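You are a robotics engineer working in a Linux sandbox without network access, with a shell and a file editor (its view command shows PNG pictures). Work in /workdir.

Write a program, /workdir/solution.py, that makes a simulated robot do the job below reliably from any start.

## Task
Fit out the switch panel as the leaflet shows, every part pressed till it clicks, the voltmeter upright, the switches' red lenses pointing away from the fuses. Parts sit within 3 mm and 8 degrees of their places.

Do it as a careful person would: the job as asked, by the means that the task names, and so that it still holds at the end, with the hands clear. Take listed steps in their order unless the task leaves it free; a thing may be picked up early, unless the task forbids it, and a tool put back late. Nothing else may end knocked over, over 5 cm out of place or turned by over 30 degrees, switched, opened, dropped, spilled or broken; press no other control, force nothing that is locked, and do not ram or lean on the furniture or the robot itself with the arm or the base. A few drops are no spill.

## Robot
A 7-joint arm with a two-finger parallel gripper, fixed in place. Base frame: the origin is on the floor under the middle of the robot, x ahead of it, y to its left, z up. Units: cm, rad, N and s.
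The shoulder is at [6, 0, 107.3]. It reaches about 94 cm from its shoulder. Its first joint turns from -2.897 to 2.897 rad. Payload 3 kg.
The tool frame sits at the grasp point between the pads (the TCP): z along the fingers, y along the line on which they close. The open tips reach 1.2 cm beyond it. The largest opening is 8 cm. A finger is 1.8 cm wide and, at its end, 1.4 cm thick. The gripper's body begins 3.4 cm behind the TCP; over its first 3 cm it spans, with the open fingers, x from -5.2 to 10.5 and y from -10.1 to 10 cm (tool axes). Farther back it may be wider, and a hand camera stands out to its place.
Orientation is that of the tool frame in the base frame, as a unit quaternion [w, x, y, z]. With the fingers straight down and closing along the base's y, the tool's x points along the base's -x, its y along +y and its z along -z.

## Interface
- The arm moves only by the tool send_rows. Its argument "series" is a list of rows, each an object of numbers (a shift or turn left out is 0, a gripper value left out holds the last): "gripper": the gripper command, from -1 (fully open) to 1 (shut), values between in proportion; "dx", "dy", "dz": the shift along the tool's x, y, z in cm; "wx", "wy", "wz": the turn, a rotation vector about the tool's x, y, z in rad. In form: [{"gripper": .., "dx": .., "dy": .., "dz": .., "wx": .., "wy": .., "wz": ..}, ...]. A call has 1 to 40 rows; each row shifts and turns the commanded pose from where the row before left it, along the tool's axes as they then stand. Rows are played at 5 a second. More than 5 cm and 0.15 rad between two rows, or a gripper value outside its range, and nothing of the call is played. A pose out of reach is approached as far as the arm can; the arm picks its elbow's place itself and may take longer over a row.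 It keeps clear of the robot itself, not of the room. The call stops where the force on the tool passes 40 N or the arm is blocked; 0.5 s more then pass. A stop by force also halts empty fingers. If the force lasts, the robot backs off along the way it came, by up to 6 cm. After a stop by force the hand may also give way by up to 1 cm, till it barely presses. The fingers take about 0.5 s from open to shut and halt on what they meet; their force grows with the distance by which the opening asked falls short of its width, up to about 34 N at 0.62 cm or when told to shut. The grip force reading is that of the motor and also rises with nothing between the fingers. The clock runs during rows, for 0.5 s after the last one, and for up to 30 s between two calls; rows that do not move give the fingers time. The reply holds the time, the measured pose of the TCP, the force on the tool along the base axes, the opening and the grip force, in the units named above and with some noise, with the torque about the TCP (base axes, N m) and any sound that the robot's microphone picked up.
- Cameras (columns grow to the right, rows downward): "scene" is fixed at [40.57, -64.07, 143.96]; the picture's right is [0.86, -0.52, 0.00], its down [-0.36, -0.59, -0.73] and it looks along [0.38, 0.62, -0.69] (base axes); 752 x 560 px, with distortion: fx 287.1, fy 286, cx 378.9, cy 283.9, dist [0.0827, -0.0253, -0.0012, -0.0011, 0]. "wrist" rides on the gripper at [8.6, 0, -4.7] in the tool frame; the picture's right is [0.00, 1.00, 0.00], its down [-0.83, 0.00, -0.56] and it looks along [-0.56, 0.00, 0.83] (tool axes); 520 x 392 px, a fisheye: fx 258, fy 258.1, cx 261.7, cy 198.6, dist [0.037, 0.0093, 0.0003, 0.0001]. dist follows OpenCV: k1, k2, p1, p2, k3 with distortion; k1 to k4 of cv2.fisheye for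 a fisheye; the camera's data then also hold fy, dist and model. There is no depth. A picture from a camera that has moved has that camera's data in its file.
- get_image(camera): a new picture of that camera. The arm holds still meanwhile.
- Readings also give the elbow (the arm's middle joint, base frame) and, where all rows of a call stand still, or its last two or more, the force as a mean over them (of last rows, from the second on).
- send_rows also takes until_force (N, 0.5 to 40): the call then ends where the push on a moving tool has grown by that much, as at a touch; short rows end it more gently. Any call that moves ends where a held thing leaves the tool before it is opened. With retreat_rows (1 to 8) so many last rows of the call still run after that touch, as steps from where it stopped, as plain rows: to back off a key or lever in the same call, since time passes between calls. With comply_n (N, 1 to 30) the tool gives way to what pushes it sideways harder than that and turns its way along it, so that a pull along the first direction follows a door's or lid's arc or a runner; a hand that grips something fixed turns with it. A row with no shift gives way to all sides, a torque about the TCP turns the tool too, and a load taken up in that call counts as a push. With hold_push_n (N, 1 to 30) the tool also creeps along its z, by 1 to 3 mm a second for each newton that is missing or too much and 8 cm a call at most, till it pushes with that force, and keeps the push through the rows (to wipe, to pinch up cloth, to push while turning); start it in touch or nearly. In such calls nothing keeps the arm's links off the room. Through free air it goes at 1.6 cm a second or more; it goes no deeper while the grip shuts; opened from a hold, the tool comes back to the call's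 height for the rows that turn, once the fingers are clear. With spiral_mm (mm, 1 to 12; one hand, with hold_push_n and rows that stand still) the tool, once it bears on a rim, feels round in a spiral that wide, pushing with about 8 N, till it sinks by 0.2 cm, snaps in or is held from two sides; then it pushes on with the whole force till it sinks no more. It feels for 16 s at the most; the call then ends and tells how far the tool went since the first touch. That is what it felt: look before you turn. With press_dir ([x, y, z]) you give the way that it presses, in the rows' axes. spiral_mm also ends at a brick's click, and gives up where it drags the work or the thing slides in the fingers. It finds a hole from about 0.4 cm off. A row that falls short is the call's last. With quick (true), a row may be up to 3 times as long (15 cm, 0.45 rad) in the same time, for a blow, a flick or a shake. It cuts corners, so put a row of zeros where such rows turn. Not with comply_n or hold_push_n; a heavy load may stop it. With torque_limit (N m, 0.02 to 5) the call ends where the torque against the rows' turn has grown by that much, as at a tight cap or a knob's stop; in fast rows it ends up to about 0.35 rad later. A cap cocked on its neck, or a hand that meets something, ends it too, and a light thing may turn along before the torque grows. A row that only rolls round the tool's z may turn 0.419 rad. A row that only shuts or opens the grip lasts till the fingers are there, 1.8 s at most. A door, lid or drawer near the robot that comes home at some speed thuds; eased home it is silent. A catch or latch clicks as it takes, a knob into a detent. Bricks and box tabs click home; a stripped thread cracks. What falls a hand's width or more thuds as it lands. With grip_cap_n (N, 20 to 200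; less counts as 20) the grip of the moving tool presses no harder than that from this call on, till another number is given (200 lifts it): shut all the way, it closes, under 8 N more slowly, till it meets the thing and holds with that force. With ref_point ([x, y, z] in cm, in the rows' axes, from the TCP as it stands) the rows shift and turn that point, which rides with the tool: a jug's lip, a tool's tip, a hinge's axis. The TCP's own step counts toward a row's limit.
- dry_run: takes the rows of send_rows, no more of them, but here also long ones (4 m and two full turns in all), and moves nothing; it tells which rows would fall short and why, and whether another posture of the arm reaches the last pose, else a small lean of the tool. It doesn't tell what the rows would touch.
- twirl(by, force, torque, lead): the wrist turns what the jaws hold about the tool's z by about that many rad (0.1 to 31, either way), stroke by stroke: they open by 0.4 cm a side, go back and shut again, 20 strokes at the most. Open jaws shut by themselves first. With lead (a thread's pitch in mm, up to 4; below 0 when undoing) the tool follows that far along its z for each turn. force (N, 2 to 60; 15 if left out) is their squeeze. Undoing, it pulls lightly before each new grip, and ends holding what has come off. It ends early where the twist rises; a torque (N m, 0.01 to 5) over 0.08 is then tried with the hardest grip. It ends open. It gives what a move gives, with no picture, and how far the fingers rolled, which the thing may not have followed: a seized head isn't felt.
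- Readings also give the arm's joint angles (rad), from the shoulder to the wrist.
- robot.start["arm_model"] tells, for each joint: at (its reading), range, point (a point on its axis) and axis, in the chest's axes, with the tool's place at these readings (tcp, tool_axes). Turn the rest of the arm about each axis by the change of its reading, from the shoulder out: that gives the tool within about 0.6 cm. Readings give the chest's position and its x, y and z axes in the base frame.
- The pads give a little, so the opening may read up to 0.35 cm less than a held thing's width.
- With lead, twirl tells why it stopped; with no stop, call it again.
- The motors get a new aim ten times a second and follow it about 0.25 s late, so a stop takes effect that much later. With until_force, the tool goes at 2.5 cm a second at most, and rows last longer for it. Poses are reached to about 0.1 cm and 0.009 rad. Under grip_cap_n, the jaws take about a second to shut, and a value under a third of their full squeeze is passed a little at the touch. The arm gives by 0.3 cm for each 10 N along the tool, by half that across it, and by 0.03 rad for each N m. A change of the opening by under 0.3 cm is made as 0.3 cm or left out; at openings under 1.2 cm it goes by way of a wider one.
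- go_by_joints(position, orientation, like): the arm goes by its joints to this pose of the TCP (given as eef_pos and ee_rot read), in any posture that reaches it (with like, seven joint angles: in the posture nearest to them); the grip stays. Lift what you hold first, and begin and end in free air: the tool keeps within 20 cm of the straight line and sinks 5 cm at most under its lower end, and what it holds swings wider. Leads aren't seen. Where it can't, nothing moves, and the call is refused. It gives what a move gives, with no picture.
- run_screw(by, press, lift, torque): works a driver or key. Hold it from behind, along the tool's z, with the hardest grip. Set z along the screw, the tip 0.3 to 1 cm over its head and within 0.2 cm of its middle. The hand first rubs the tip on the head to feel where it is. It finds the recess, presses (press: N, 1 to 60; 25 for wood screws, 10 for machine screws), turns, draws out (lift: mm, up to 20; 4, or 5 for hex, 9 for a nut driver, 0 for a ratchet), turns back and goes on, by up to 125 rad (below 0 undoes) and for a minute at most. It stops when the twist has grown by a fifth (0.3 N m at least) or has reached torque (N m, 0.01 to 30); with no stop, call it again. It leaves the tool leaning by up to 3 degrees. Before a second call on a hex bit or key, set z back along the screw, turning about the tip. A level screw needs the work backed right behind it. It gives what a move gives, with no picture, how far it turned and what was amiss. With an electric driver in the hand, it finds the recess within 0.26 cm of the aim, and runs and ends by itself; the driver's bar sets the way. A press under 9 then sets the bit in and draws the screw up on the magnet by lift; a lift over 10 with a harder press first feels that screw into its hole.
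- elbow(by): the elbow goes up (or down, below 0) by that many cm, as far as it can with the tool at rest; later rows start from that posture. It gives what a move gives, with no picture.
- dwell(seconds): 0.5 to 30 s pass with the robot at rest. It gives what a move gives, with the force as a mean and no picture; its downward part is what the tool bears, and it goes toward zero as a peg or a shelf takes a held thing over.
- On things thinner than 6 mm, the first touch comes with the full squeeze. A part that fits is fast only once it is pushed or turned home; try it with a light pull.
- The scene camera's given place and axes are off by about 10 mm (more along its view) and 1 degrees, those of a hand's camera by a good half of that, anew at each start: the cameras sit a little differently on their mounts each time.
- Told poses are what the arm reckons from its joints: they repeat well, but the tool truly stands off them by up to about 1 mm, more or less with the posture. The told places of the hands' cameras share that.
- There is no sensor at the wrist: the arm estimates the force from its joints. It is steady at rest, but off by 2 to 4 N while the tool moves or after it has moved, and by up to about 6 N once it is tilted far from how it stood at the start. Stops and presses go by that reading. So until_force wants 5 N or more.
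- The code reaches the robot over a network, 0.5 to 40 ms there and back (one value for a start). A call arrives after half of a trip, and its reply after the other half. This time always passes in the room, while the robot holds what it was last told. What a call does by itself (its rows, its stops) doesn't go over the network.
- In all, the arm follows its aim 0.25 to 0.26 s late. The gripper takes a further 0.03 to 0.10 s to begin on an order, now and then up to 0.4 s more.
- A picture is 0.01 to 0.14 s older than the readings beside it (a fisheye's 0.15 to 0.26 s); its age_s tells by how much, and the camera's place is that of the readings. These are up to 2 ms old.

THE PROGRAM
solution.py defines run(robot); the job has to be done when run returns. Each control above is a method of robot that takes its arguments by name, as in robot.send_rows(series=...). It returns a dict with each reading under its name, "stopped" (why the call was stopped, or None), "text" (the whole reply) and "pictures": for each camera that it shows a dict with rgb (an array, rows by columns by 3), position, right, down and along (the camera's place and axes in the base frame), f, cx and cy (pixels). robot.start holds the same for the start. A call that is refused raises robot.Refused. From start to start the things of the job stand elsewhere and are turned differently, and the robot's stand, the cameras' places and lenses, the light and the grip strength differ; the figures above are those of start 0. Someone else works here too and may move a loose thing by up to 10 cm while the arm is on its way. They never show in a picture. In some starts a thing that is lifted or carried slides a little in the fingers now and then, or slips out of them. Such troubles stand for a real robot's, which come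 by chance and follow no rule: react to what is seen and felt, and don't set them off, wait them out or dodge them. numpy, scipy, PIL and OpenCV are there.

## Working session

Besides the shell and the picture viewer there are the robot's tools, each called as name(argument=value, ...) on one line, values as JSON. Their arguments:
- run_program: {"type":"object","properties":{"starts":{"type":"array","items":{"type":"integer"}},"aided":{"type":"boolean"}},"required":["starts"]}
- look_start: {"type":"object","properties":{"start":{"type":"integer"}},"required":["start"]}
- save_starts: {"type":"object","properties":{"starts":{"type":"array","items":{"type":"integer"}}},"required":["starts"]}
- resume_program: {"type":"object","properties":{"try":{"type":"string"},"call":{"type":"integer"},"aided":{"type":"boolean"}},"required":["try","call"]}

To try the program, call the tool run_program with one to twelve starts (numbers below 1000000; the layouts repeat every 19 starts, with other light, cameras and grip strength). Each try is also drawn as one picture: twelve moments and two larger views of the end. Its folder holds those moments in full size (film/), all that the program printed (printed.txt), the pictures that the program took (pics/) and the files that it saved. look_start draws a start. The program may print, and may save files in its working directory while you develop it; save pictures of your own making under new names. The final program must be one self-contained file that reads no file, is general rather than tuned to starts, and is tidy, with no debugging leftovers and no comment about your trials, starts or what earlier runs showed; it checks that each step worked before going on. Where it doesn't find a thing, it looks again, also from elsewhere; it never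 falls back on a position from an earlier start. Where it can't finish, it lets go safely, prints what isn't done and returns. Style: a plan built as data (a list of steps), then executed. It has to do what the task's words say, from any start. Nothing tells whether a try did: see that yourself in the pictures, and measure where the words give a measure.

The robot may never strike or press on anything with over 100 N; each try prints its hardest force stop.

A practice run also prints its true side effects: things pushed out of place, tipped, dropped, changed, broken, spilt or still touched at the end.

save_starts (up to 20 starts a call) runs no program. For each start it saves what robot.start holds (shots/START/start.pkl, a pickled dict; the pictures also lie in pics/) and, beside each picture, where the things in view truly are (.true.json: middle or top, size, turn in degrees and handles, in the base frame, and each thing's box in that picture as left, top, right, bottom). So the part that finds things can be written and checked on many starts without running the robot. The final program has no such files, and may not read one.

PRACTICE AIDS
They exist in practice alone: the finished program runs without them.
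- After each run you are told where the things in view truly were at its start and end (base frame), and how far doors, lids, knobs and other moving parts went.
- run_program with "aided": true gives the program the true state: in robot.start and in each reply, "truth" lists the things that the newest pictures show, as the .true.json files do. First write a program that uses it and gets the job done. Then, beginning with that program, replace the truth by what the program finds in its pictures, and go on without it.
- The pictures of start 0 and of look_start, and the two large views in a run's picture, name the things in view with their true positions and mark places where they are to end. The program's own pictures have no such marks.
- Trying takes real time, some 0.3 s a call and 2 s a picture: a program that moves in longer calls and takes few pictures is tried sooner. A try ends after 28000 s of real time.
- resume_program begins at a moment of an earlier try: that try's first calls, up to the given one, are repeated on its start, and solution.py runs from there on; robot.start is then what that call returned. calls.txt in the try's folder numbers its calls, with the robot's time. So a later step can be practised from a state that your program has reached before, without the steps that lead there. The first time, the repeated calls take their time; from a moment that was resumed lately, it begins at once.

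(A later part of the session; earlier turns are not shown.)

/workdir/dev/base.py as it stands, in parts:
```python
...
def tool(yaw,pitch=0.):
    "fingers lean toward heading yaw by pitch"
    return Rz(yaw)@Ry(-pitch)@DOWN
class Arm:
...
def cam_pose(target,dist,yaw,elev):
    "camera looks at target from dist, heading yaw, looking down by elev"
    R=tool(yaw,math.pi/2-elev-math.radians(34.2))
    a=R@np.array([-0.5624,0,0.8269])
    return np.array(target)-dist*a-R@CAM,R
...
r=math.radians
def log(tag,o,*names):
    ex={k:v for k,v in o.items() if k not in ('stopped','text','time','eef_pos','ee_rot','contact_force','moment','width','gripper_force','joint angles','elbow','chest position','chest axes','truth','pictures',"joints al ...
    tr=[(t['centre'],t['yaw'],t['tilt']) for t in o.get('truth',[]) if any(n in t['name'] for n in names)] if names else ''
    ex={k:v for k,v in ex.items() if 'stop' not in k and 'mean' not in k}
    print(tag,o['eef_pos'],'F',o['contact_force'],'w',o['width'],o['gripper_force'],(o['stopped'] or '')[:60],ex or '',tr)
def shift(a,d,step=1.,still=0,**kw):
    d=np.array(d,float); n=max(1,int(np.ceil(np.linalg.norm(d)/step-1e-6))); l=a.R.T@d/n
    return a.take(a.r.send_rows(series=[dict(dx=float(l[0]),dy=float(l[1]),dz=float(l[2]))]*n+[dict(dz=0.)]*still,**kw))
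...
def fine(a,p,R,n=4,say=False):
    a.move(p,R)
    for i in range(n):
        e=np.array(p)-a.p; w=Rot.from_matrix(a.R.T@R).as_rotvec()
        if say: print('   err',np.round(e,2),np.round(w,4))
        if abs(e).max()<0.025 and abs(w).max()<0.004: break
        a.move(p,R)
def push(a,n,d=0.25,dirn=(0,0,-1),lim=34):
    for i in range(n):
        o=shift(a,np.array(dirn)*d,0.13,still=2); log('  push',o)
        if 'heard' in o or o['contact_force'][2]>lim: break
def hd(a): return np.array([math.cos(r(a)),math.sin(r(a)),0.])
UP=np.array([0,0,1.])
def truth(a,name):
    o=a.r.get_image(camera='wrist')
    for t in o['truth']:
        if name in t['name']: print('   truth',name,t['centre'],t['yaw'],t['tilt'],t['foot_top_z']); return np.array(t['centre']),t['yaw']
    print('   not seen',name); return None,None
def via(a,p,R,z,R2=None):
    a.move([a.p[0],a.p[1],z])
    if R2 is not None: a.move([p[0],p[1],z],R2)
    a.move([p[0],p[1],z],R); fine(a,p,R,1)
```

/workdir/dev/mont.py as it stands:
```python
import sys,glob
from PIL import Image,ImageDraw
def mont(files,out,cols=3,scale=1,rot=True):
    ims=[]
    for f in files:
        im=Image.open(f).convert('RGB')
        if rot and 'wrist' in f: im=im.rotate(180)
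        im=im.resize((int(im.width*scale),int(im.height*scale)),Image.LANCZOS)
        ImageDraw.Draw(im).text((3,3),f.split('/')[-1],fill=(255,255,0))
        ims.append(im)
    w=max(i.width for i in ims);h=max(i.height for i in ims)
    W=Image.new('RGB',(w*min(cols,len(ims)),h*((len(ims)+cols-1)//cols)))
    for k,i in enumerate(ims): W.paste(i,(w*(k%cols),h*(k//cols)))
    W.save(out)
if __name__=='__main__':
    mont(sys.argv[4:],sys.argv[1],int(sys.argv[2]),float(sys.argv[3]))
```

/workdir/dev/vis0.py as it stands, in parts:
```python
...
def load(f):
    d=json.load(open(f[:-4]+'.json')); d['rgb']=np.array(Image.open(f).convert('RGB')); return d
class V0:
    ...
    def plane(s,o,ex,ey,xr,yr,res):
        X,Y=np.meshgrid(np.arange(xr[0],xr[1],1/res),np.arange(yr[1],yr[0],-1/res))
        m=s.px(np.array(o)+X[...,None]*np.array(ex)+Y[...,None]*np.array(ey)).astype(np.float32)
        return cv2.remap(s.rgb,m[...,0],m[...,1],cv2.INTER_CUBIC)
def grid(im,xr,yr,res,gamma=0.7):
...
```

resume_program(try="011_start2", call=372, aided=true)

```text
start 2: the program ran to its end; ended at 468 s after 45 calls; force stops 0; side effects: none; picture: runs/012_start2/film.png
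truly, at the start (base frame, cm): battery voltmeter middle [68.3, 25.1, 75.4], turned -53.0 degrees; round charger middle [85.2, 3.8, 75.7], turned 140.0 degrees; yellow rocker switch middle [72.3, -25.1, 75.2], turned 103.0 degrees; green rocker switch middle [54.1, -0.7, 75.2], turned -86.0 degrees; white rocker switch middle [56.2, -22.6, 75.2], turned 30.0 degrees; orange blade fuse middle [83.8, -5.1, 74.3], turned 149.0 degrees; red blade fuse middle [70.6, 13.1, 74.3], turned -59.0 degrees; blue blade fuse middle [84.1, -18.5, 74.3], turned -93.0 degrees; clear fuse cover middle [57.5, -16.0, 75.2], turned 3.0 degrees; black dust cap middle [80.2, 16.9, 75.0], turned -153.0 degrees
truly, at the end (base frame, cm): battery voltmeter middle [74.7, 3.4, 77.7], turned -90.0 degrees; round charger middle [69.5, 3.4, 77.5], turned 140.0 degrees; yellow rocker switch middle [72.3, -25.1, 75.2], turned 103.0 degrees; green rocker switch middle [54.1, -0.7, 75.2], turned -86.0 degrees; white rocker switch middle [74.4, -10.2, 77.9], turned 90.0 degrees; orange blade fuse middle [83.8, -5.1, 74.3], turned 149.0 degrees; red blade fuse middle [68.6, -6.2, 79.4], turned 90.0 degrees; blue blade fuse middle [84.1, -18.5, 74.3], turned -93.0 degrees; clear fuse cover middle [57.5, -16.0, 75.2], turned 3.0 degrees; black dust cap middle [80.2, 16.9, 75.0], turned -153.0 degrees; switch panel fascia middle [72.0, -3.0, 78.2], turned -90.0 degrees; leaflet middle [100.4, 1.1, 87.3], turned -93.0 degrees; walnut wedge middle [70.7, -42.5, 75.1], turned 0.0 degrees; walnut wedge middle [79.7, -42.5, 75.1], turned 0.0 degrees; swivel spout middle [58.7, 32.5, 79.3], turned -90.0 degrees; black divider middle [75.0, -48.5, 77.6], turned 0.0 degrees
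   truth red blade [68.7, -6.2, 80.2] 90.0 1 [79.3, 81.2]
d [67.5, -6.15, 81.13] F [-0.7, 0.0, 1.4] w 1.84 27.1   
   truth red blade [68.6, -6.2, 80.1] 90.0 3 [79.2, 81.1]
d [67.5, -6.15, 81.08] F [0.1, 1.1, 2.8] w 1.84 26.8   
d [67.48, -6.15, 81.0] F [0.9, 0.3, 4.4] w 1.84 26.6   
   truth red blade [68.6, -6.2, 80.0] 90.0 2 [79.0, 81.0]
d [67.48, -6.16, 80.95] F [-0.1, -0.1, 6.2] w 1.84 26.6   
d [67.49, -6.14, 80.92] F [-1.2, -0.6, 7.5] w 1.84 26.7   
   truth red blade [68.6, -6.2, 79.9] 90.0 2 [79.0, 80.9]
d [67.49, -6.14, 80.88] F [-1.5, -0.2, 9.7] w 1.84 26.6   
d [67.49, -6.16, 80.77] F [-0.2, -0.2, 11.0] w 1.84 27.0   
   truth red blade [68.6, -6.2, 79.8] 90.0 2 [78.8, 80.8]
d [67.49, -6.16, 80.73] F [-1.5, 1.3, 13.9] w 1.84 26.9   
d [67.49, -6.16, 80.69] F [-1.6, 0.6, 15.2] w 1.84 26.9   
   truth red blade [68.6, -6.2, 79.7] 90.0 2 [78.7, 80.7]
e [67.5, -6.16, 80.73] F [1.9, 1.4, 4.2] w 1.84 26.6   
   truth red blade [68.6, -6.2, 79.8] 90.0 1 [78.8, 80.8]
   truth red blade [68.6, -6.2, 79.8] 90.0 1 [78.8, 80.8]
   truth red blade [68.6, -6.2, 79.8] 90.0 1 [78.8, 80.8]
touch [68.64, -6.22, 82.03] F [0.2, -0.8, 1.4] w 0.0 20.9 stopped in row 14: the force on the tool changed by as much   
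   truth red blade [68.6, -6.2, 79.8] 90.0 1 [78.8, 80.8]
  push [68.66, -6.21, 82.03] F [0.2, -0.1, 4.9] w 0.0 20.2   
  push [68.67, -6.21, 81.99] F [-1.8, -1.9, 11.4] w 0.0 20.0   
  push [68.66, -6.19, 81.91] F [-0.7, -0.8, 14.4] w 0.0 20.1   
  push [68.63, -6.18, 81.58] F [-0.8, -1.5, 11.1] w 0.0 20.1  {'heard': 'snap'} 
   truth red blade [68.6, -6.2, 79.4] 90.0 1 [78.4, 80.3]
   truth red blade [68.6, -6.2, 79.4] 90.0 0 [78.4, 80.3]
```

```bash
cd /workdir/dev && tail -1 ../runs/012_start2/calls.txt && cat > e10.py <<'EOF'
def run(robot):
    a=Arm(robot)
    def grip(lo):
        log('grip',a.grip(0)); assert a.o['width']>lo
    a.grip(4.5)
    R=tool(r(10)); g=np.array([80.2,16.9,76.55]); via(a,g+4*UP,R,86); truth(a,'cap'); fine(a,g,R); grip(1); truth(a,'cap')
    R=tool(0); g=np.array([69.5,3.4,82.3]); via(a,g,R,86); fine(a,g,R); truth(a,'cap')
    log('touch',shift(a,[0,0,-2],0.1,until_force=5)); truth(a,'cap')
    push(a,7); truth(a,'cap'); shift(a,[0,0,0.05*a.o['contact_force'][2]]); a.grip(4.5); shift(a,[0,0,4],1); truth(a,'cap')
    R=tool(r(3)); g=np.array([57.5,-16,76.3]); via(a,g+6*UP,R,86); truth(a,'cover');  via(a,g+6*UP-[4,-5,0],tool(r(-60)),84); truth(a,'cover'); via(a,g+2*UP,R,84); fine(a,g,R); grip(1); truth(a,'cover')
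    R=tool(r(90)); g=np.array([68.6,-6.2,83.2]); via(a,g,R,86); fine(a,g,R); truth(a,'cover')
    log('touch',shift(a,[0,0,-3],0.1,until_force=5)); truth(a,'cover')
    push(a,7); truth(a,'cover'); shift(a,[0,0,0.05*a.o['contact_force'][2]]); a.grip(4.0); shift(a,[0,0,6],1); truth(a,'cover')
    via(a,*cam_pose([72,-3,78],18,0,r(60)),90); truth(a,'cover')
EOF
cat base.py kin.py e10.py > ../solution.py
```

```text
417 467.8 s get_image
```

resume_program(try="012_start2", call=417, aided=true)

```text
start 2: the program ran to its end; ended at 552 s after 84 calls; force stops 0; side effects: none; picture: runs/013_start2/film.png
truly, at the start (base frame, cm): battery voltmeter middle [68.3, 25.1, 75.4], turned -53.0 degrees; round charger middle [85.2, 3.8, 75.7], turned 140.0 degrees; yellow rocker switch middle [72.3, -25.1, 75.2], turned 103.0 degrees; green rocker switch middle [54.1, -0.7, 75.2], turned -86.0 degrees; white rocker switch middle [56.2, -22.6, 75.2], turned 30.0 degrees; orange blade fuse middle [83.8, -5.1, 74.3], turned 149.0 degrees; red blade fuse middle [70.6, 13.1, 74.3], turned -59.0 degrees; blue blade fuse middle [84.1, -18.5, 74.3], turned -93.0 degrees; clear fuse cover middle [57.5, -16.0, 75.2], turned 3.0 degrees; black dust cap middle [80.2, 16.9, 75.0], turned -153.0 degrees
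truly, at the end (base frame, cm): battery voltmeter middle [74.7, 3.4, 77.7], turned -90.0 degrees; yellow rocker switch middle [72.3, -25.1, 75.2], turned 103.0 degrees; green rocker switch middle [54.1, -0.7, 75.2], turned -86.0 degrees; white rocker switch middle [74.4, -10.2, 77.9], turned 90.0 degrees; orange blade fuse middle [83.8, -5.1, 74.3], turned 149.0 degrees; red blade fuse middle [68.6, -6.2, 79.4], turned 90.0 degrees; blue blade fuse middle [84.1, -18.5, 74.3], turned -93.0 degrees; clear fuse cover middle [68.6, -6.2, 79.6], turned 90.0 degrees; black dust cap middle [69.5, 3.4, 79.4], turned -163.0 degrees; switch panel fascia middle [72.0, -3.0, 78.2], turned -90.0 degrees; leaflet middle [100.4, 1.1, 87.3], turned -93.0 degrees; swivel spout middle [58.7, 32.5, 79.3], turned -90.0 degrees; walnut wedge middle [70.7, -42.5, 75.1], turned 0.0 degrees; walnut wedge middle [79.7, -42.5, 75.1], turned 0.0 degrees; black riser middle [72.0, 39.0, 76.6], turned -90.0 degrees; red inlet valve middle [61.0, 38.0, 76.0], turned -90.0 degrees
   truth cap [80.2, 16.9, 75.0] -153.0 0 [74.0, 76.1]
grip [80.25, 16.88, 76.56] F [-0.2, -0.7, 0.4] w 2.04 27.2   
   truth cap [80.2, 16.8, 75.1] -153.0 0 [74.0, 76.1]
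   truth cap [69.4, 3.4, 80.8] -163.0 0 [79.8, 81.9]
touch [69.5, 3.46, 81.26] F [2.3, 0.0, 1.9] w 2.04 27.0 stopped in row 13: the force on the tool changed by as much   
   truth cap [69.4, 3.4, 79.8] -163.0 0 [78.7, 80.8]
  push [69.5, 3.47, 81.03] F [2.0, -1.0, 0.7] w 2.04 27.0   
  push [69.53, 3.48, 81.01] F [0.9, -0.8, 4.6] w 2.04 27.1   
  push [69.55, 3.44, 81.0] F [1.1, -0.6, 7.9] w 2.04 27.2   
  push [69.55, 3.43, 80.91] F [0.1, -1.9, 10.1] w 2.04 26.6  {'heard': 'snap'} 
   truth cap [69.5, 3.4, 79.4] -163.0 0 [78.4, 80.5]
   truth cap [69.5, 3.4, 79.4] -163.0 0 [78.4, 80.5]
   truth cover [57.5, -16.0, 75.2] 3.0 0 [74.0, 76.5]
   truth cover [57.5, -16.0, 75.2] 3.0 0 [74.0, 76.5]
grip [57.43, -16.02, 76.27] F [1.8, -0.8, 3.0] w 2.72 27.8   
   truth cover [57.5, -16.1, 75.3] 3.0 0 [74.0, 76.6]
   truth cover [68.6, -6.2, 82.3] 89.0 0 [81.0, 83.5]
touch [68.6, -6.19, 81.18] F [-1.0, -1.0, 1.5] w 2.72 26.8 stopped in row 25: the force on the tool changed by as much   
   truth cover [68.6, -6.2, 80.2] 89.0 0 [78.9, 81.4]
  push [68.59, -6.2, 80.95] F [1.0, -0.8, 2.2] w 2.72 26.6   
  push [68.62, -6.21, 80.72] F [-0.5, 0.8, 0.7] w 2.72 27.0   
  push [68.62, -6.2, 80.67] F [-1.2, -0.3, 4.6] w 2.72 26.6   
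  push [68.64, -6.2, 80.67] F [-2.9, -0.3, 8.7] w 2.72 26.9   
  push [68.64, -6.21, 80.66] F [-3.4, 0.6, 14.0] w 2.72 27.4   
  push [68.65, -6.21, 80.65] F [-5.3, 0.6, 18.0] w 2.72 26.9   
  push [68.62, -6.22, 80.55] F [-7.1, 0.5, 21.2] w 2.72 26.8  {'heard': 'snap'} 
   truth cover [68.6, -6.2, 79.6] 90.0 0 [78.3, 80.8]
   truth cover [68.6, -6.2, 79.6] 90.0 0 [78.3, 80.8]
   truth cover [68.6, -6.2, 79.6] 90.0 0 [78.3, 80.8]
```

```bash
cd /workdir; d=$(ls -d runs/* | tail -1); head -12 $d/printed.txt | cut -c1-150; python3 dev/mont.py /tmp/m.png 4 0.9 $(ls $d/pics/*wrist.png | tail -14 | sed -n '2,3p;7,11p;14p')
```

```text
   truth cap [80.2, 16.9, 75.0] -153.0 0 [74.0, 76.1]
grip [80.25, 16.88, 76.56] F [-0.2, -0.7, 0.4] w 2.04 27.2   
   truth cap [80.2, 16.8, 75.1] -153.0 0 [74.0, 76.1]
   truth cap [69.4, 3.4, 80.8] -163.0 0 [79.8, 81.9]
touch [69.5, 3.46, 81.26] F [2.3, 0.0, 1.9] w 2.04 27.0 stopped in row 13: the force on the tool changed by as much   
   truth cap [69.4, 3.4, 79.8] -163.0 0 [78.7, 80.8]
  push [69.5, 3.47, 81.03] F [2.0, -1.0, 0.7] w 2.04 27.0   
  push [69.53, 3.48, 81.01] F [0.9, -0.8, 4.6] w 2.04 27.1   
  push [69.55, 3.44, 81.0] F [1.1, -0.6, 7.9] w 2.04 27.2   
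  push [69.55, 3.43, 80.91] F [0.1, -1.9, 10.1] w 2.04 26.6  {'heard': 'snap'} 
   truth cap [69.5, 3.4, 79.4] -163.0 0 [78.4, 80.5]
   truth cap [69.5, 3.4, 79.4] -163.0 0 [78.4, 80.5]
```

View /tmp/m.png

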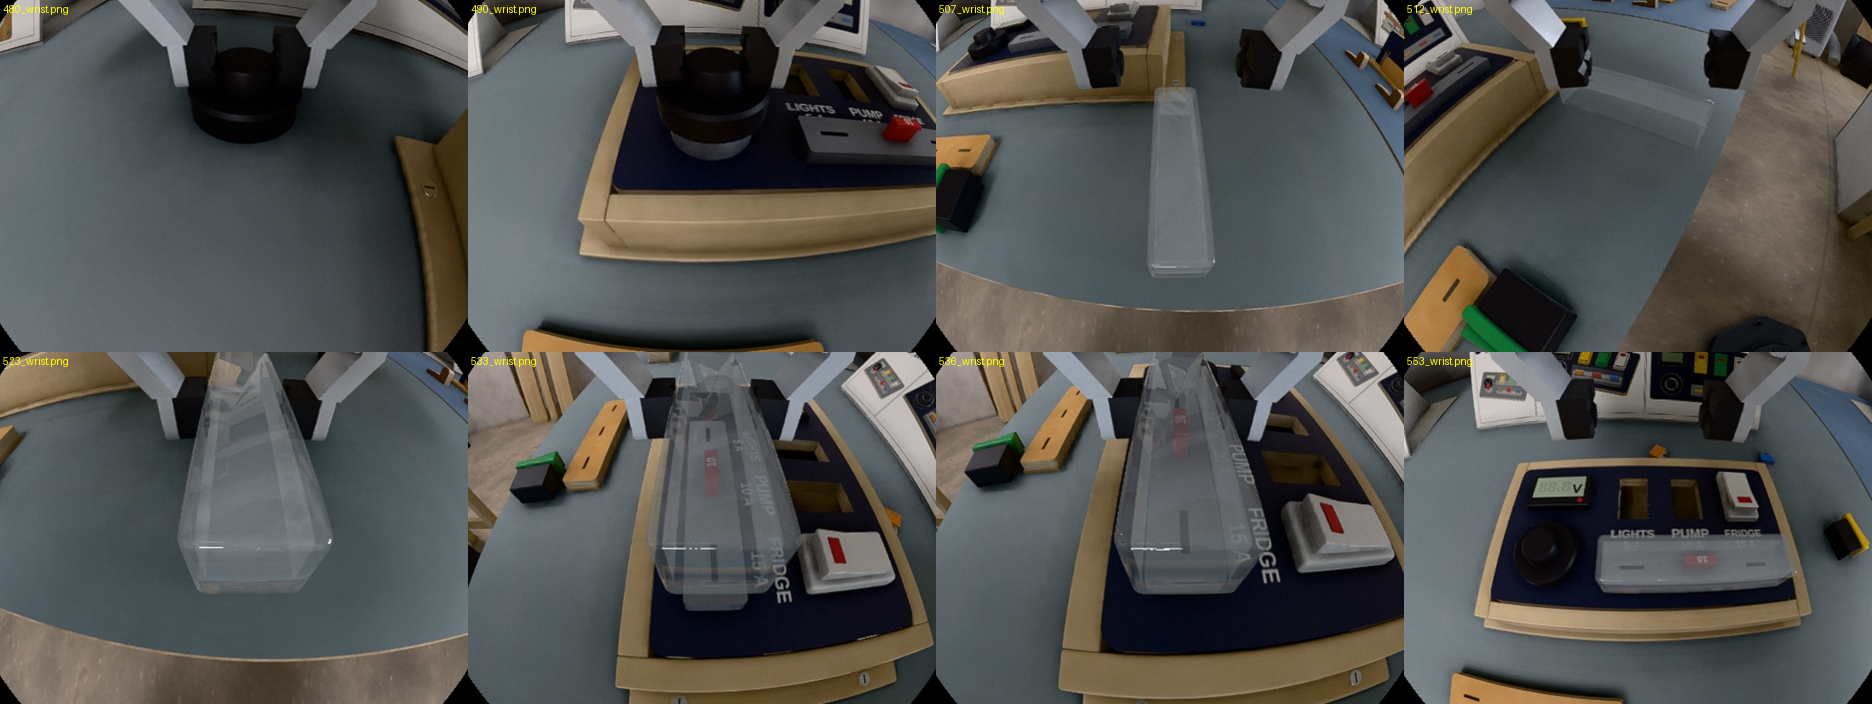

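```bash
mkdir -p /workdir/src && cd /workdir/src && cat > a_geometry.py <<'EOF'
"""Fit out the switch panel as its leaflet shows.

Lengths are in cm, angles in rad, forces in N; a pose is a 4 x 4 matrix. Once the panel is found, all
work is done in the bench frame: its origin lies on the bench top under the middle of the fascia, x runs
to the right along the panel, y away from its front edge and z up.
"""
import itertools
import math
from dataclasses import dataclass, field

import cv2
import numpy as np
from scipy.ndimage import gaussian_filter1d
from scipy.spatial.transform import Rotation

DEG = math.pi / 180
X, Y, Z = np.eye(3)


# ---------------------------------------------------------------- poses

def spin(axis, angle):
    """Rotation matrices about a coordinate axis (0, 1 or 2), for one angle or an array of them."""
    angle = np.asarray(angle, float)
    i, j = (axis + 1) % 3, (axis + 2) % 3
    out = np.zeros(angle.shape + (3, 3))
    out[..., axis, axis] = 1
    out[..., i, i] = out[..., j, j] = np.cos(angle)
    out[..., j, i] = np.sin(angle)
    out[..., i, j] = -np.sin(angle)
    return out


def pose(position=(0, 0, 0), rotation=None):
    out = np.eye(4)
    out[:3, 3] = position
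    if rotation is not None:
        out[:3, :3] = rotation
    return out


def flat_pose(x, y, z=0.0, yaw=0.0):
    return pose((x, y, z), spin(2, yaw))


def small_pose(six):
    return pose(six[:3], cv2.Rodrigues(np.array(six[3:6], float))[0])


def inverse(a):
    return pose(-a[:3, :3].T @ a[:3, 3], a[:3, :3].T)


def carry(a, points):
    return np.asarray(points, float) @ a[:3, :3].T + a[:3, 3]


def shifted(a, by):
    return pose(by) @ a


def turned_about(a, point, rotation):
    return pose(point, rotation) @ pose(-np.asarray(point)) @ a


def turn_between(a, b):
    """The rotation vector from pose a to pose b, in the axes of a."""
    return Rotation.from_matrix(a[:3, :3].T @ b[:3, :3]).as_rotvec()


def norm(v):
    return np.linalg.norm(v, axis=-1)


def unit(v):
    return v / (norm(v)[..., None] + 1e-12)


def heading(v):
    return math.atan2(v[1], v[0])


def wrap(angle, period=2 * math.pi):
    return (angle + period / 2) % period - period / 2


def tool_axes(yaw, lean=0.0):
    """Fingers down and closing across the heading yaw, leaning toward it; the camera trails behind."""
    return spin(2, yaw) @ spin(1, math.pi - lean)


def yaw_and_lean(tool):
    yaw = heading(tool[:3, 1]) - math.pi / 2
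    return yaw, math.atan2(tool[:2, 2] @ (math.cos(yaw), math.sin(yaw)), -tool[2, 2])


# ---------------------------------------------------------------- shapes

def prism(outline, low, high, paint, axis=2):
    """A convex outline drawn out along a coordinate axis: (one ring of corners, the other, paint)."""
    rings = [np.roll(np.c_[outline, np.full(len(outline), end)], axis + 1, axis=1) for end in (low, high)]
    return rings[0], rings[1], paint


def box(width, depth, low, high, paint, x=0.0, y=0.0):
    corners = np.array([(-1, -1), (1, -1), (1, 1), (-1, 1)]) * (width / 2, depth / 2) + (x, y)
    return prism(corners, low, high, paint)


def drum(diameter, low, high, paint, x=0.0, y=0.0):
    angles = np.arange(24) * math.pi / 12
    return prism(np.c_[np.cos(angles), np.sin(angles)] * diameter / 2 + (x, y), low, high, paint)


def moved(solid, by):
    return carry(by, solid[0]), carry(by, solid[1]), solid[2]


class Shape:
    """A union of painted convex prisms, with points along their edges for matching to a picture."""

    def __init__(self, *solids, spacing=0.3):
        self.solids = solids
        self.paints = np.array([paint for _, _, paint in solids] + ["bench"])
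        self.corners = np.concatenate([np.r_[low, high] for low, high, _ in solids])
        self.low, self.high = self.corners.min(0), self.corners.max(0)
        self.middle = (self.low + self.high) / 2
        self.radius = norm(self.corners - self.middle).max()
        normals, offsets, points, tangents = [], [], [], []
        for low, high, _ in solids:
            along = unit(high[0] - low[0])
            faces = np.r_[unit(np.cross(np.roll(low, -1, 0) - low, along)), [along, along]]
            anchors = np.r_[low, [low[0], high[0]]]
            faces *= np.sign(((anchors - np.r_[low, high].mean(0)) * faces).sum(1))[:, None]
            normals.append(faces)
            offsets.append((faces * anchors).sum(1))
            ends = [(high, np.roll(high, -1, 0))]
            if norm(high[0] - low[0]) > 0.05:
                ends += [(low, np.roll(low, -1, 0)), (low, high)]
            for a, b in (edge for pair in ends for edge in zip(*pair)):
                count = max(1, int(norm(b - a) / spacing) - 1)
                points.append(a + np.outer(np.arange(1, count + 1) / (count + 1), b - a))
                tangents.append(np.tile(unit(b - a), (count, 1)))
        self.first_face = np.cumsum([0] + [len(n) for n in normals[:-1]])
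        self.normals, self.offsets = np.concatenate(normals), np.concatenate(offsets)
        self.points, self.tangents = np.concatenate(points), np.concatenate(tangents)

    def cast(self, eye, rays):
        """Depth and number of the prism that each ray meets first; infinity and -1 for none."""
        slope = (self.normals @ rays.T).astype(np.float32)
        slope[slope == 0] = 1e-9
        depth = (self.offsets - self.normals @ eye).astype(np.float32)[:, None] / slope
        enter = np.maximum.reduceat(np.where(slope < 0, depth, -np.inf), self.first_face)
        leave = np.minimum.reduceat(np.where(slope > 0, depth, np.inf), self.first_face)
        enter[(enter > leave) | (enter < 0)] = np.inf
        nearest = enter.min(0)
        return nearest, np.where(np.isfinite(nearest), enter.argmin(0), -1)

    def gap(self, points):
        """How far each point lies outside the shape at least; negative inside."""
        outside = self.normals @ points.T - self.offsets[:, None]
        return np.maximum.reduceat(outside, self.first_face).min(0)
EOF
cd ../dev; cat > t5.py <<'EOF'
for f in ('base','kin','vis0','ba'): exec(open(f+'.py').read())
P=pickle.load(open('P2.pkl','rb')); c=np.array([P['c%d'%i] for i in range(6)])
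def V(f):
    v=V0(load(f)); v.set(c); return v
fs=sorted(glob.glob('../runs/005_start2/pics/*wrist.png'))[1:]
f9=sorted(glob.glob('../runs/009_start2/pics/*wrist.png')); f10=sorted(glob.glob('../runs/010_start2/pics/*wrist.png'))
ims=[]
def add(v,o,ex,ey,xr=(-3,3),yr=(-1,5),res=62): ims.append(grid(v.plane(o,ex,ey,xr,yr,res),xr,yr,res,0.55))
# rocker lying: upper face of the bezel, z up the picture
b=hd(30)
add(V('../runs/009_start2/pics/207_wrist.png'),[58.9+1.95,20,76.2],[0,-1,0],[-0.996,0,0.087])
add(V('../runs/009_start2/pics/231_wrist.png'),[58.3-1.25,20,74],[0,-1,0],[0,0,1])
add(V(fs[14]),np.array([68.3,25.1,74])-1.5*hd(37),hd(-53),[0,0,1])
add(V(fs[13]),[68.3,25.1,76.8],hd(-53),hd(37),yr=(-3,3))
add(V(fs[16]),[80.2,16.9,74],hd(-80),[0,0,1])
add(V(fs[18]),[85.2,3.8,74],hd(-30),[0,0,1])
add(V(fs[17]),[85.2,3.8,77.5],hd(-40),hd(50),yr=(-3,3))
add(V('../runs/010_start2/pics/304_wrist.png'),[59.1,20.1,74.5],hd(-80),hd(10),xr=(-1.5,1.5),yr=(-1.5,1.5),res=124)
add(V('../runs/009_start2/pics/231_wrist.png'),[58.3,20,77.8],[0,-1,0],[1,0,0],yr=(-3,3))
add(V('../runs/009_start2/pics/207_wrist.png'),[58.9+1.95,20,76.45],[0,-1,0],[-0.996,0,0.0])
Image.fromarray(np.vstack([np.hstack(ims[:5]),np.hstack(ims[5:])])).save('/tmp/m.png')
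xr,yr=(-17,15),(-18,10)
ims=[grid(V(fs[i]).plane([72,-3,z],[0,-1,0],[1,0,0],xr,yr,22),xr,yr,22) for i,z in ((0,75.2),(3,75.2),(8,74.3))]
Image.fromarray(np.hstack(ims)).save('/tmp/m2.png')
EOF
python3 t5.py
```

```text
(no output)
```

View /tmp/m.png

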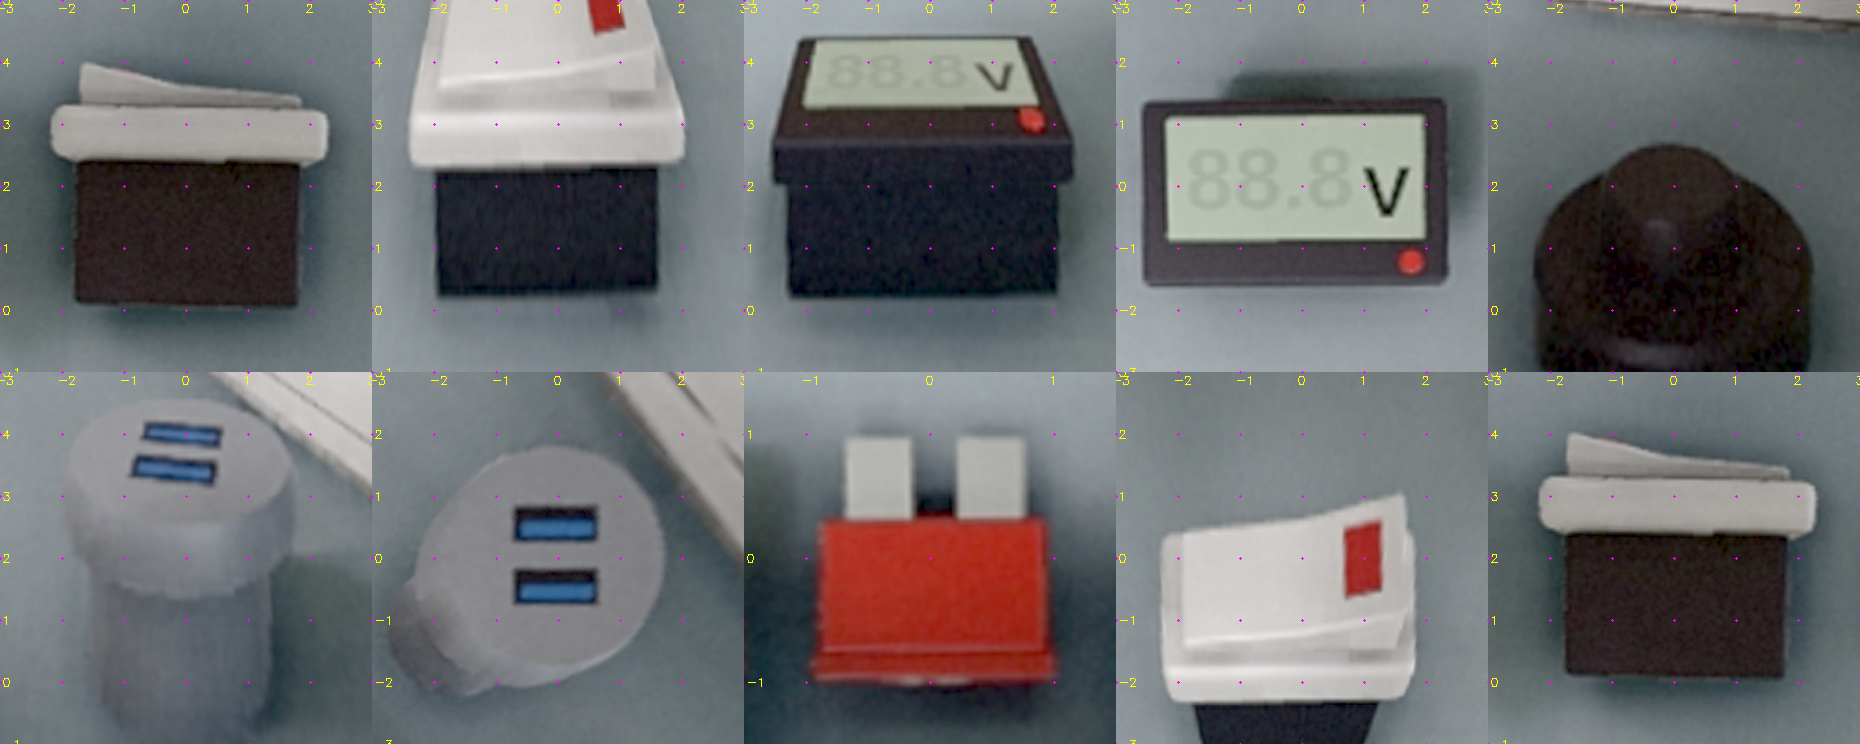

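View /tmp/m2.png

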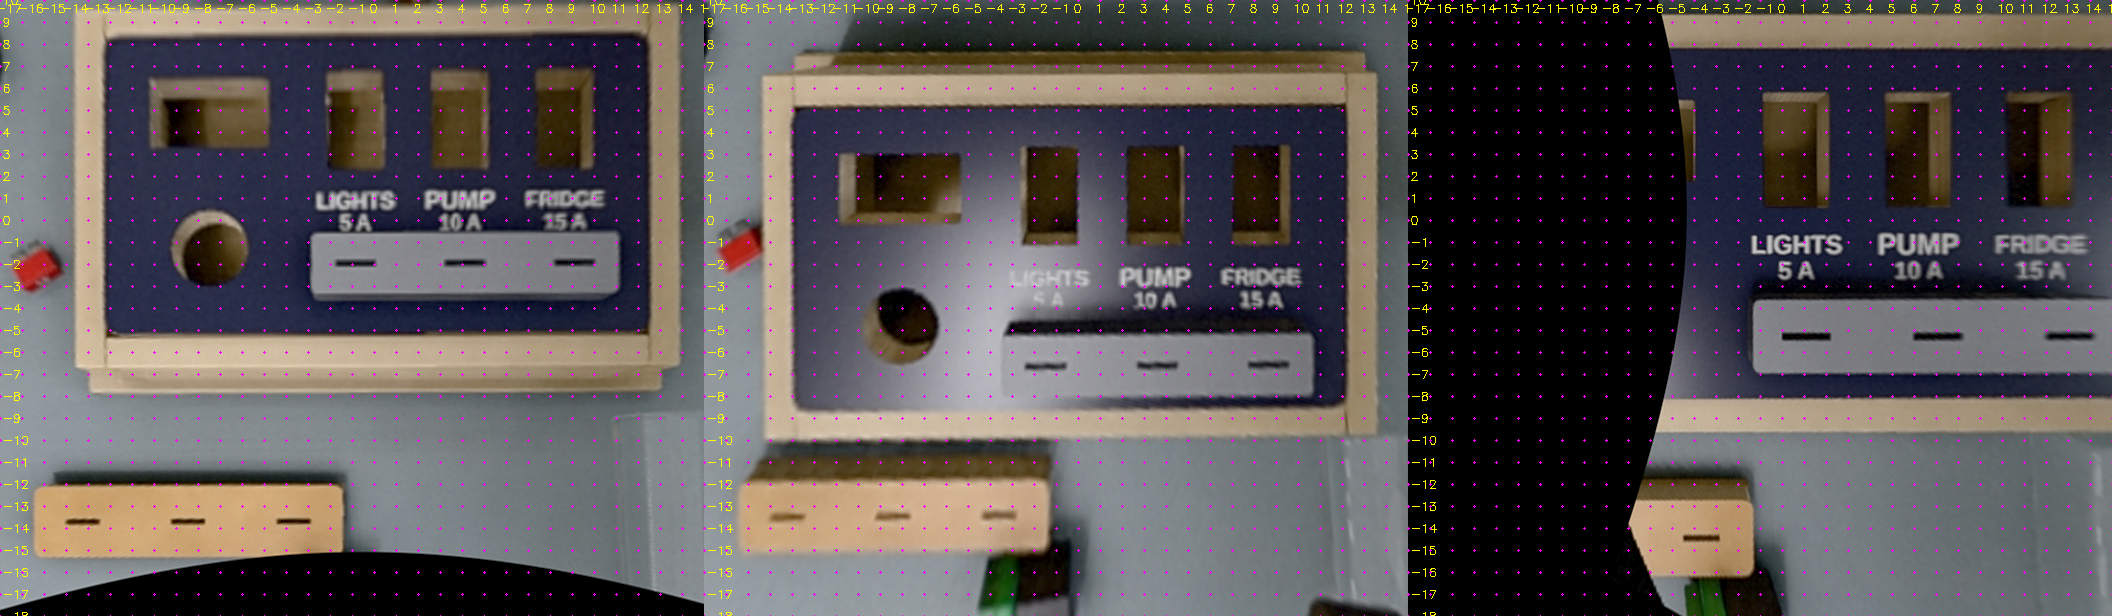

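```bash
cd /workdir; ls; ls dev src runs; cat src/a_geometry.py
```

```text
dev
pics
runs
shots
solution.py
src
start0
dev:
P2.pkl
ba.py
base.py
crop.py
e1.py
e10.py
e2.py
e3.py
e4.py
e5.py
e6.py
e7.py
e8.py
e9.py
kin.py
mont.py
t1.py
t2.py
t3.py
t4.py
t5.py
vis0.py

runs:
002_start1
003_start0
004_start0
005_start2
006_start2
007_start2
008_start2
009_start2
010_start2
011_start2
012_start2
013_start2

src:
a_geometry.py
"""Fit out the switch panel as its leaflet shows.

Lengths are in cm, angles in rad, forces in N; a pose is a 4 x 4 matrix. Once the panel is found, all
work is done in the bench frame: its origin lies on the bench top under the middle of the fascia, x runs
to the right along the panel, y away from its front edge and z up.
"""
import itertools
import math
from dataclasses import dataclass, field

import cv2
import numpy as np
from scipy.ndimage import gaussian_filter1d
from scipy.spatial.transform import Rotation

DEG = math.pi / 180
X, Y, Z = np.eye(3)


# ---------------------------------------------------------------- poses

def spin(axis, angle):
    """Rotation matrices about a coordinate axis (0, 1 or 2), for one angle or an array of them."""
    angle = np.asarray(angle, float)
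    i, j = (axis + 1) % 3, (axis + 2) % 3
    out = np.zeros(angle.shape + (3, 3))
    out[..., axis, axis] = 1
    out[..., i, i] = out[..., j, j] = np.cos(angle)
    out[..., j, i] = np.sin(angle)
    out[..., i, j] = -np.sin(angle)
    return out


def pose(position=(0, 0, 0), rotation=None):
    out = np.eye(4)
    out[:3, 3] = position
    if rotation is not None:
        out[:3, :3] = rotation
    return out


def flat_pose(x, y, z=0.0, yaw=0.0):
    return pose((x, y, z), spin(2, yaw))


def small_pose(six):
    return pose(six[:3], cv2.Rodrigues(np.array(six[3:6], float))[0])


def inverse(a):
    return pose(-a[:3, :3].T @ a[:3, 3], a[:3, :3].T)


def carry(a, points):
    return np.asarray(points, float) @ a[:3, :3].T + a[:3, 3]


def shifted(a, by):
    return pose(by) @ a


def turned_about(a, point, rotation):
    return pose(point, rotation) @ pose(-np.asarray(point)) @ a


def turn_between(a, b):
    """The rotation vector from pose a to pose b, in the axes of a."""
    return Rotation.from_matrix(a[:3, :3].T @ b[:3, :3]).as_rotvec()


def norm(v):
    return np.linalg.norm(v, axis=-1)


def unit(v):
    return v / (norm(v)[..., None] + 1e-12)


def heading(v):
    return math.atan2(v[1], v[0])


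def wrap(angle, period=2 * math.pi):
    return (angle + period / 2) % period - period / 2


def tool_axes(yaw, lean=0.0):
    """Fingers down and closing across the heading yaw, leaning toward it; the camera trails behind."""
    return spin(2, yaw) @ spin(1, math.pi - lean)


def yaw_and_lean(tool):
    yaw = heading(tool[:3, 1]) - math.pi / 2
    return yaw, math.atan2(tool[:2, 2] @ (math.cos(yaw), math.sin(yaw)), -tool[2, 2])


# ---------------------------------------------------------------- shapes

def prism(outline, low, high, paint, axis=2):
    """A convex outline drawn out along a coordinate axis: (one ring of corners, the other, paint)."""
    rings = [np.roll(np.c_[outline, np.full(len(outline), end)], axis + 1, axis=1) for end in (low, high)]
    return rings[0], rings[1], paint


def box(width, depth, low, high, paint, x=0.0, y=0.0):
    corners = np.array([(-1, -1), (1, -1), (1, 1), (-1, 1)]) * (width / 2, depth / 2) + (x, y)
    return prism(corners, low, high, paint)


def drum(diameter, low, high, paint, x=0.0, y=0.0):
    angles = np.arange(24) * math.pi / 12
    return prism(np.c_[np.cos(angles), np.sin(angles)] * diameter / 2 + (x, y), low, high, paint)


def moved(solid, by):
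    return carry(by, solid[0]), carry(by, solid[1]), solid[2]


class Shape:
    """A union of painted convex prisms, with points along their edges for matching to a picture."""

    def __init__(self, *solids, spacing=0.3):
        self.solids = solids
        self.paints = np.array([paint for _, _, paint in solids] + ["bench"])
        self.corners = np.concatenate([np.r_[low, high] for low, high, _ in solids])
        self.low, self.high = self.corners.min(0), self.corners.max(0)
        self.middle = (self.low + self.high) / 2
        self.radius = norm(self.corners - self.middle).max()
        normals, offsets, points, tangents = [], [], [], []
        for low, high, _ in solids:
            along = unit(high[0] - low[0])
            faces = np.r_[unit(np.cross(np.roll(low, -1, 0) - low, along)), [along, along]]
            anchors = np.r_[low, [low[0], high[0]]]
            faces *= np.sign(((anchors - np.r_[low, high].mean(0)) * faces).sum(1))[:, None]
            normals.append(faces)
            offsets.append((faces * anchors).sum(1))
            ends = [(high, np.roll(high, -1, 0))]
            if norm(high[0] - low[0]) > 0.05:
                ends += [(low, np.roll(low, -1, 0)), (low, high)]
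            for a, b in (edge for pair in ends for edge in zip(*pair)):
                count = max(1, int(norm(b - a) / spacing) - 1)
                points.append(a + np.outer(np.arange(1, count + 1) / (count + 1), b - a))
                tangents.append(np.tile(unit(b - a), (count, 1)))
        self.first_face = np.cumsum([0] + [len(n) for n in normals[:-1]])
        self.normals, self.offsets = np.concatenate(normals), np.concatenate(offsets)
        self.points, self.tangents = np.concatenate(points), np.concatenate(tangents)

    def cast(self, eye, rays):
        """Depth and number of the prism that each ray meets first; infinity and -1 for none."""
        slope = (self.normals @ rays.T).astype(np.float32)
        slope[slope == 0] = 1e-9
        depth = (self.offsets - self.normals @ eye).astype(np.float32)[:, None] / slope
        enter = np.maximum.reduceat(np.where(slope < 0, depth, -np.inf), self.first_face)
        leave = np.minimum.reduceat(np.where(slope > 0, depth, np.inf), self.first_face)
        enter[(enter > leave) | (enter < 0)] = np.inf
        nearest = enter.min(0)
        return nearest, np.where(np.isfinite(nearest), enter.argmin(0), -1)

    def gap(self, points):
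        """How far each point lies outside the shape at least; negative inside."""
        outside = self.normals @ points.T - self.offsets[:, None]
        return np.maximum.reduceat(outside, self.first_face).min(0)
```

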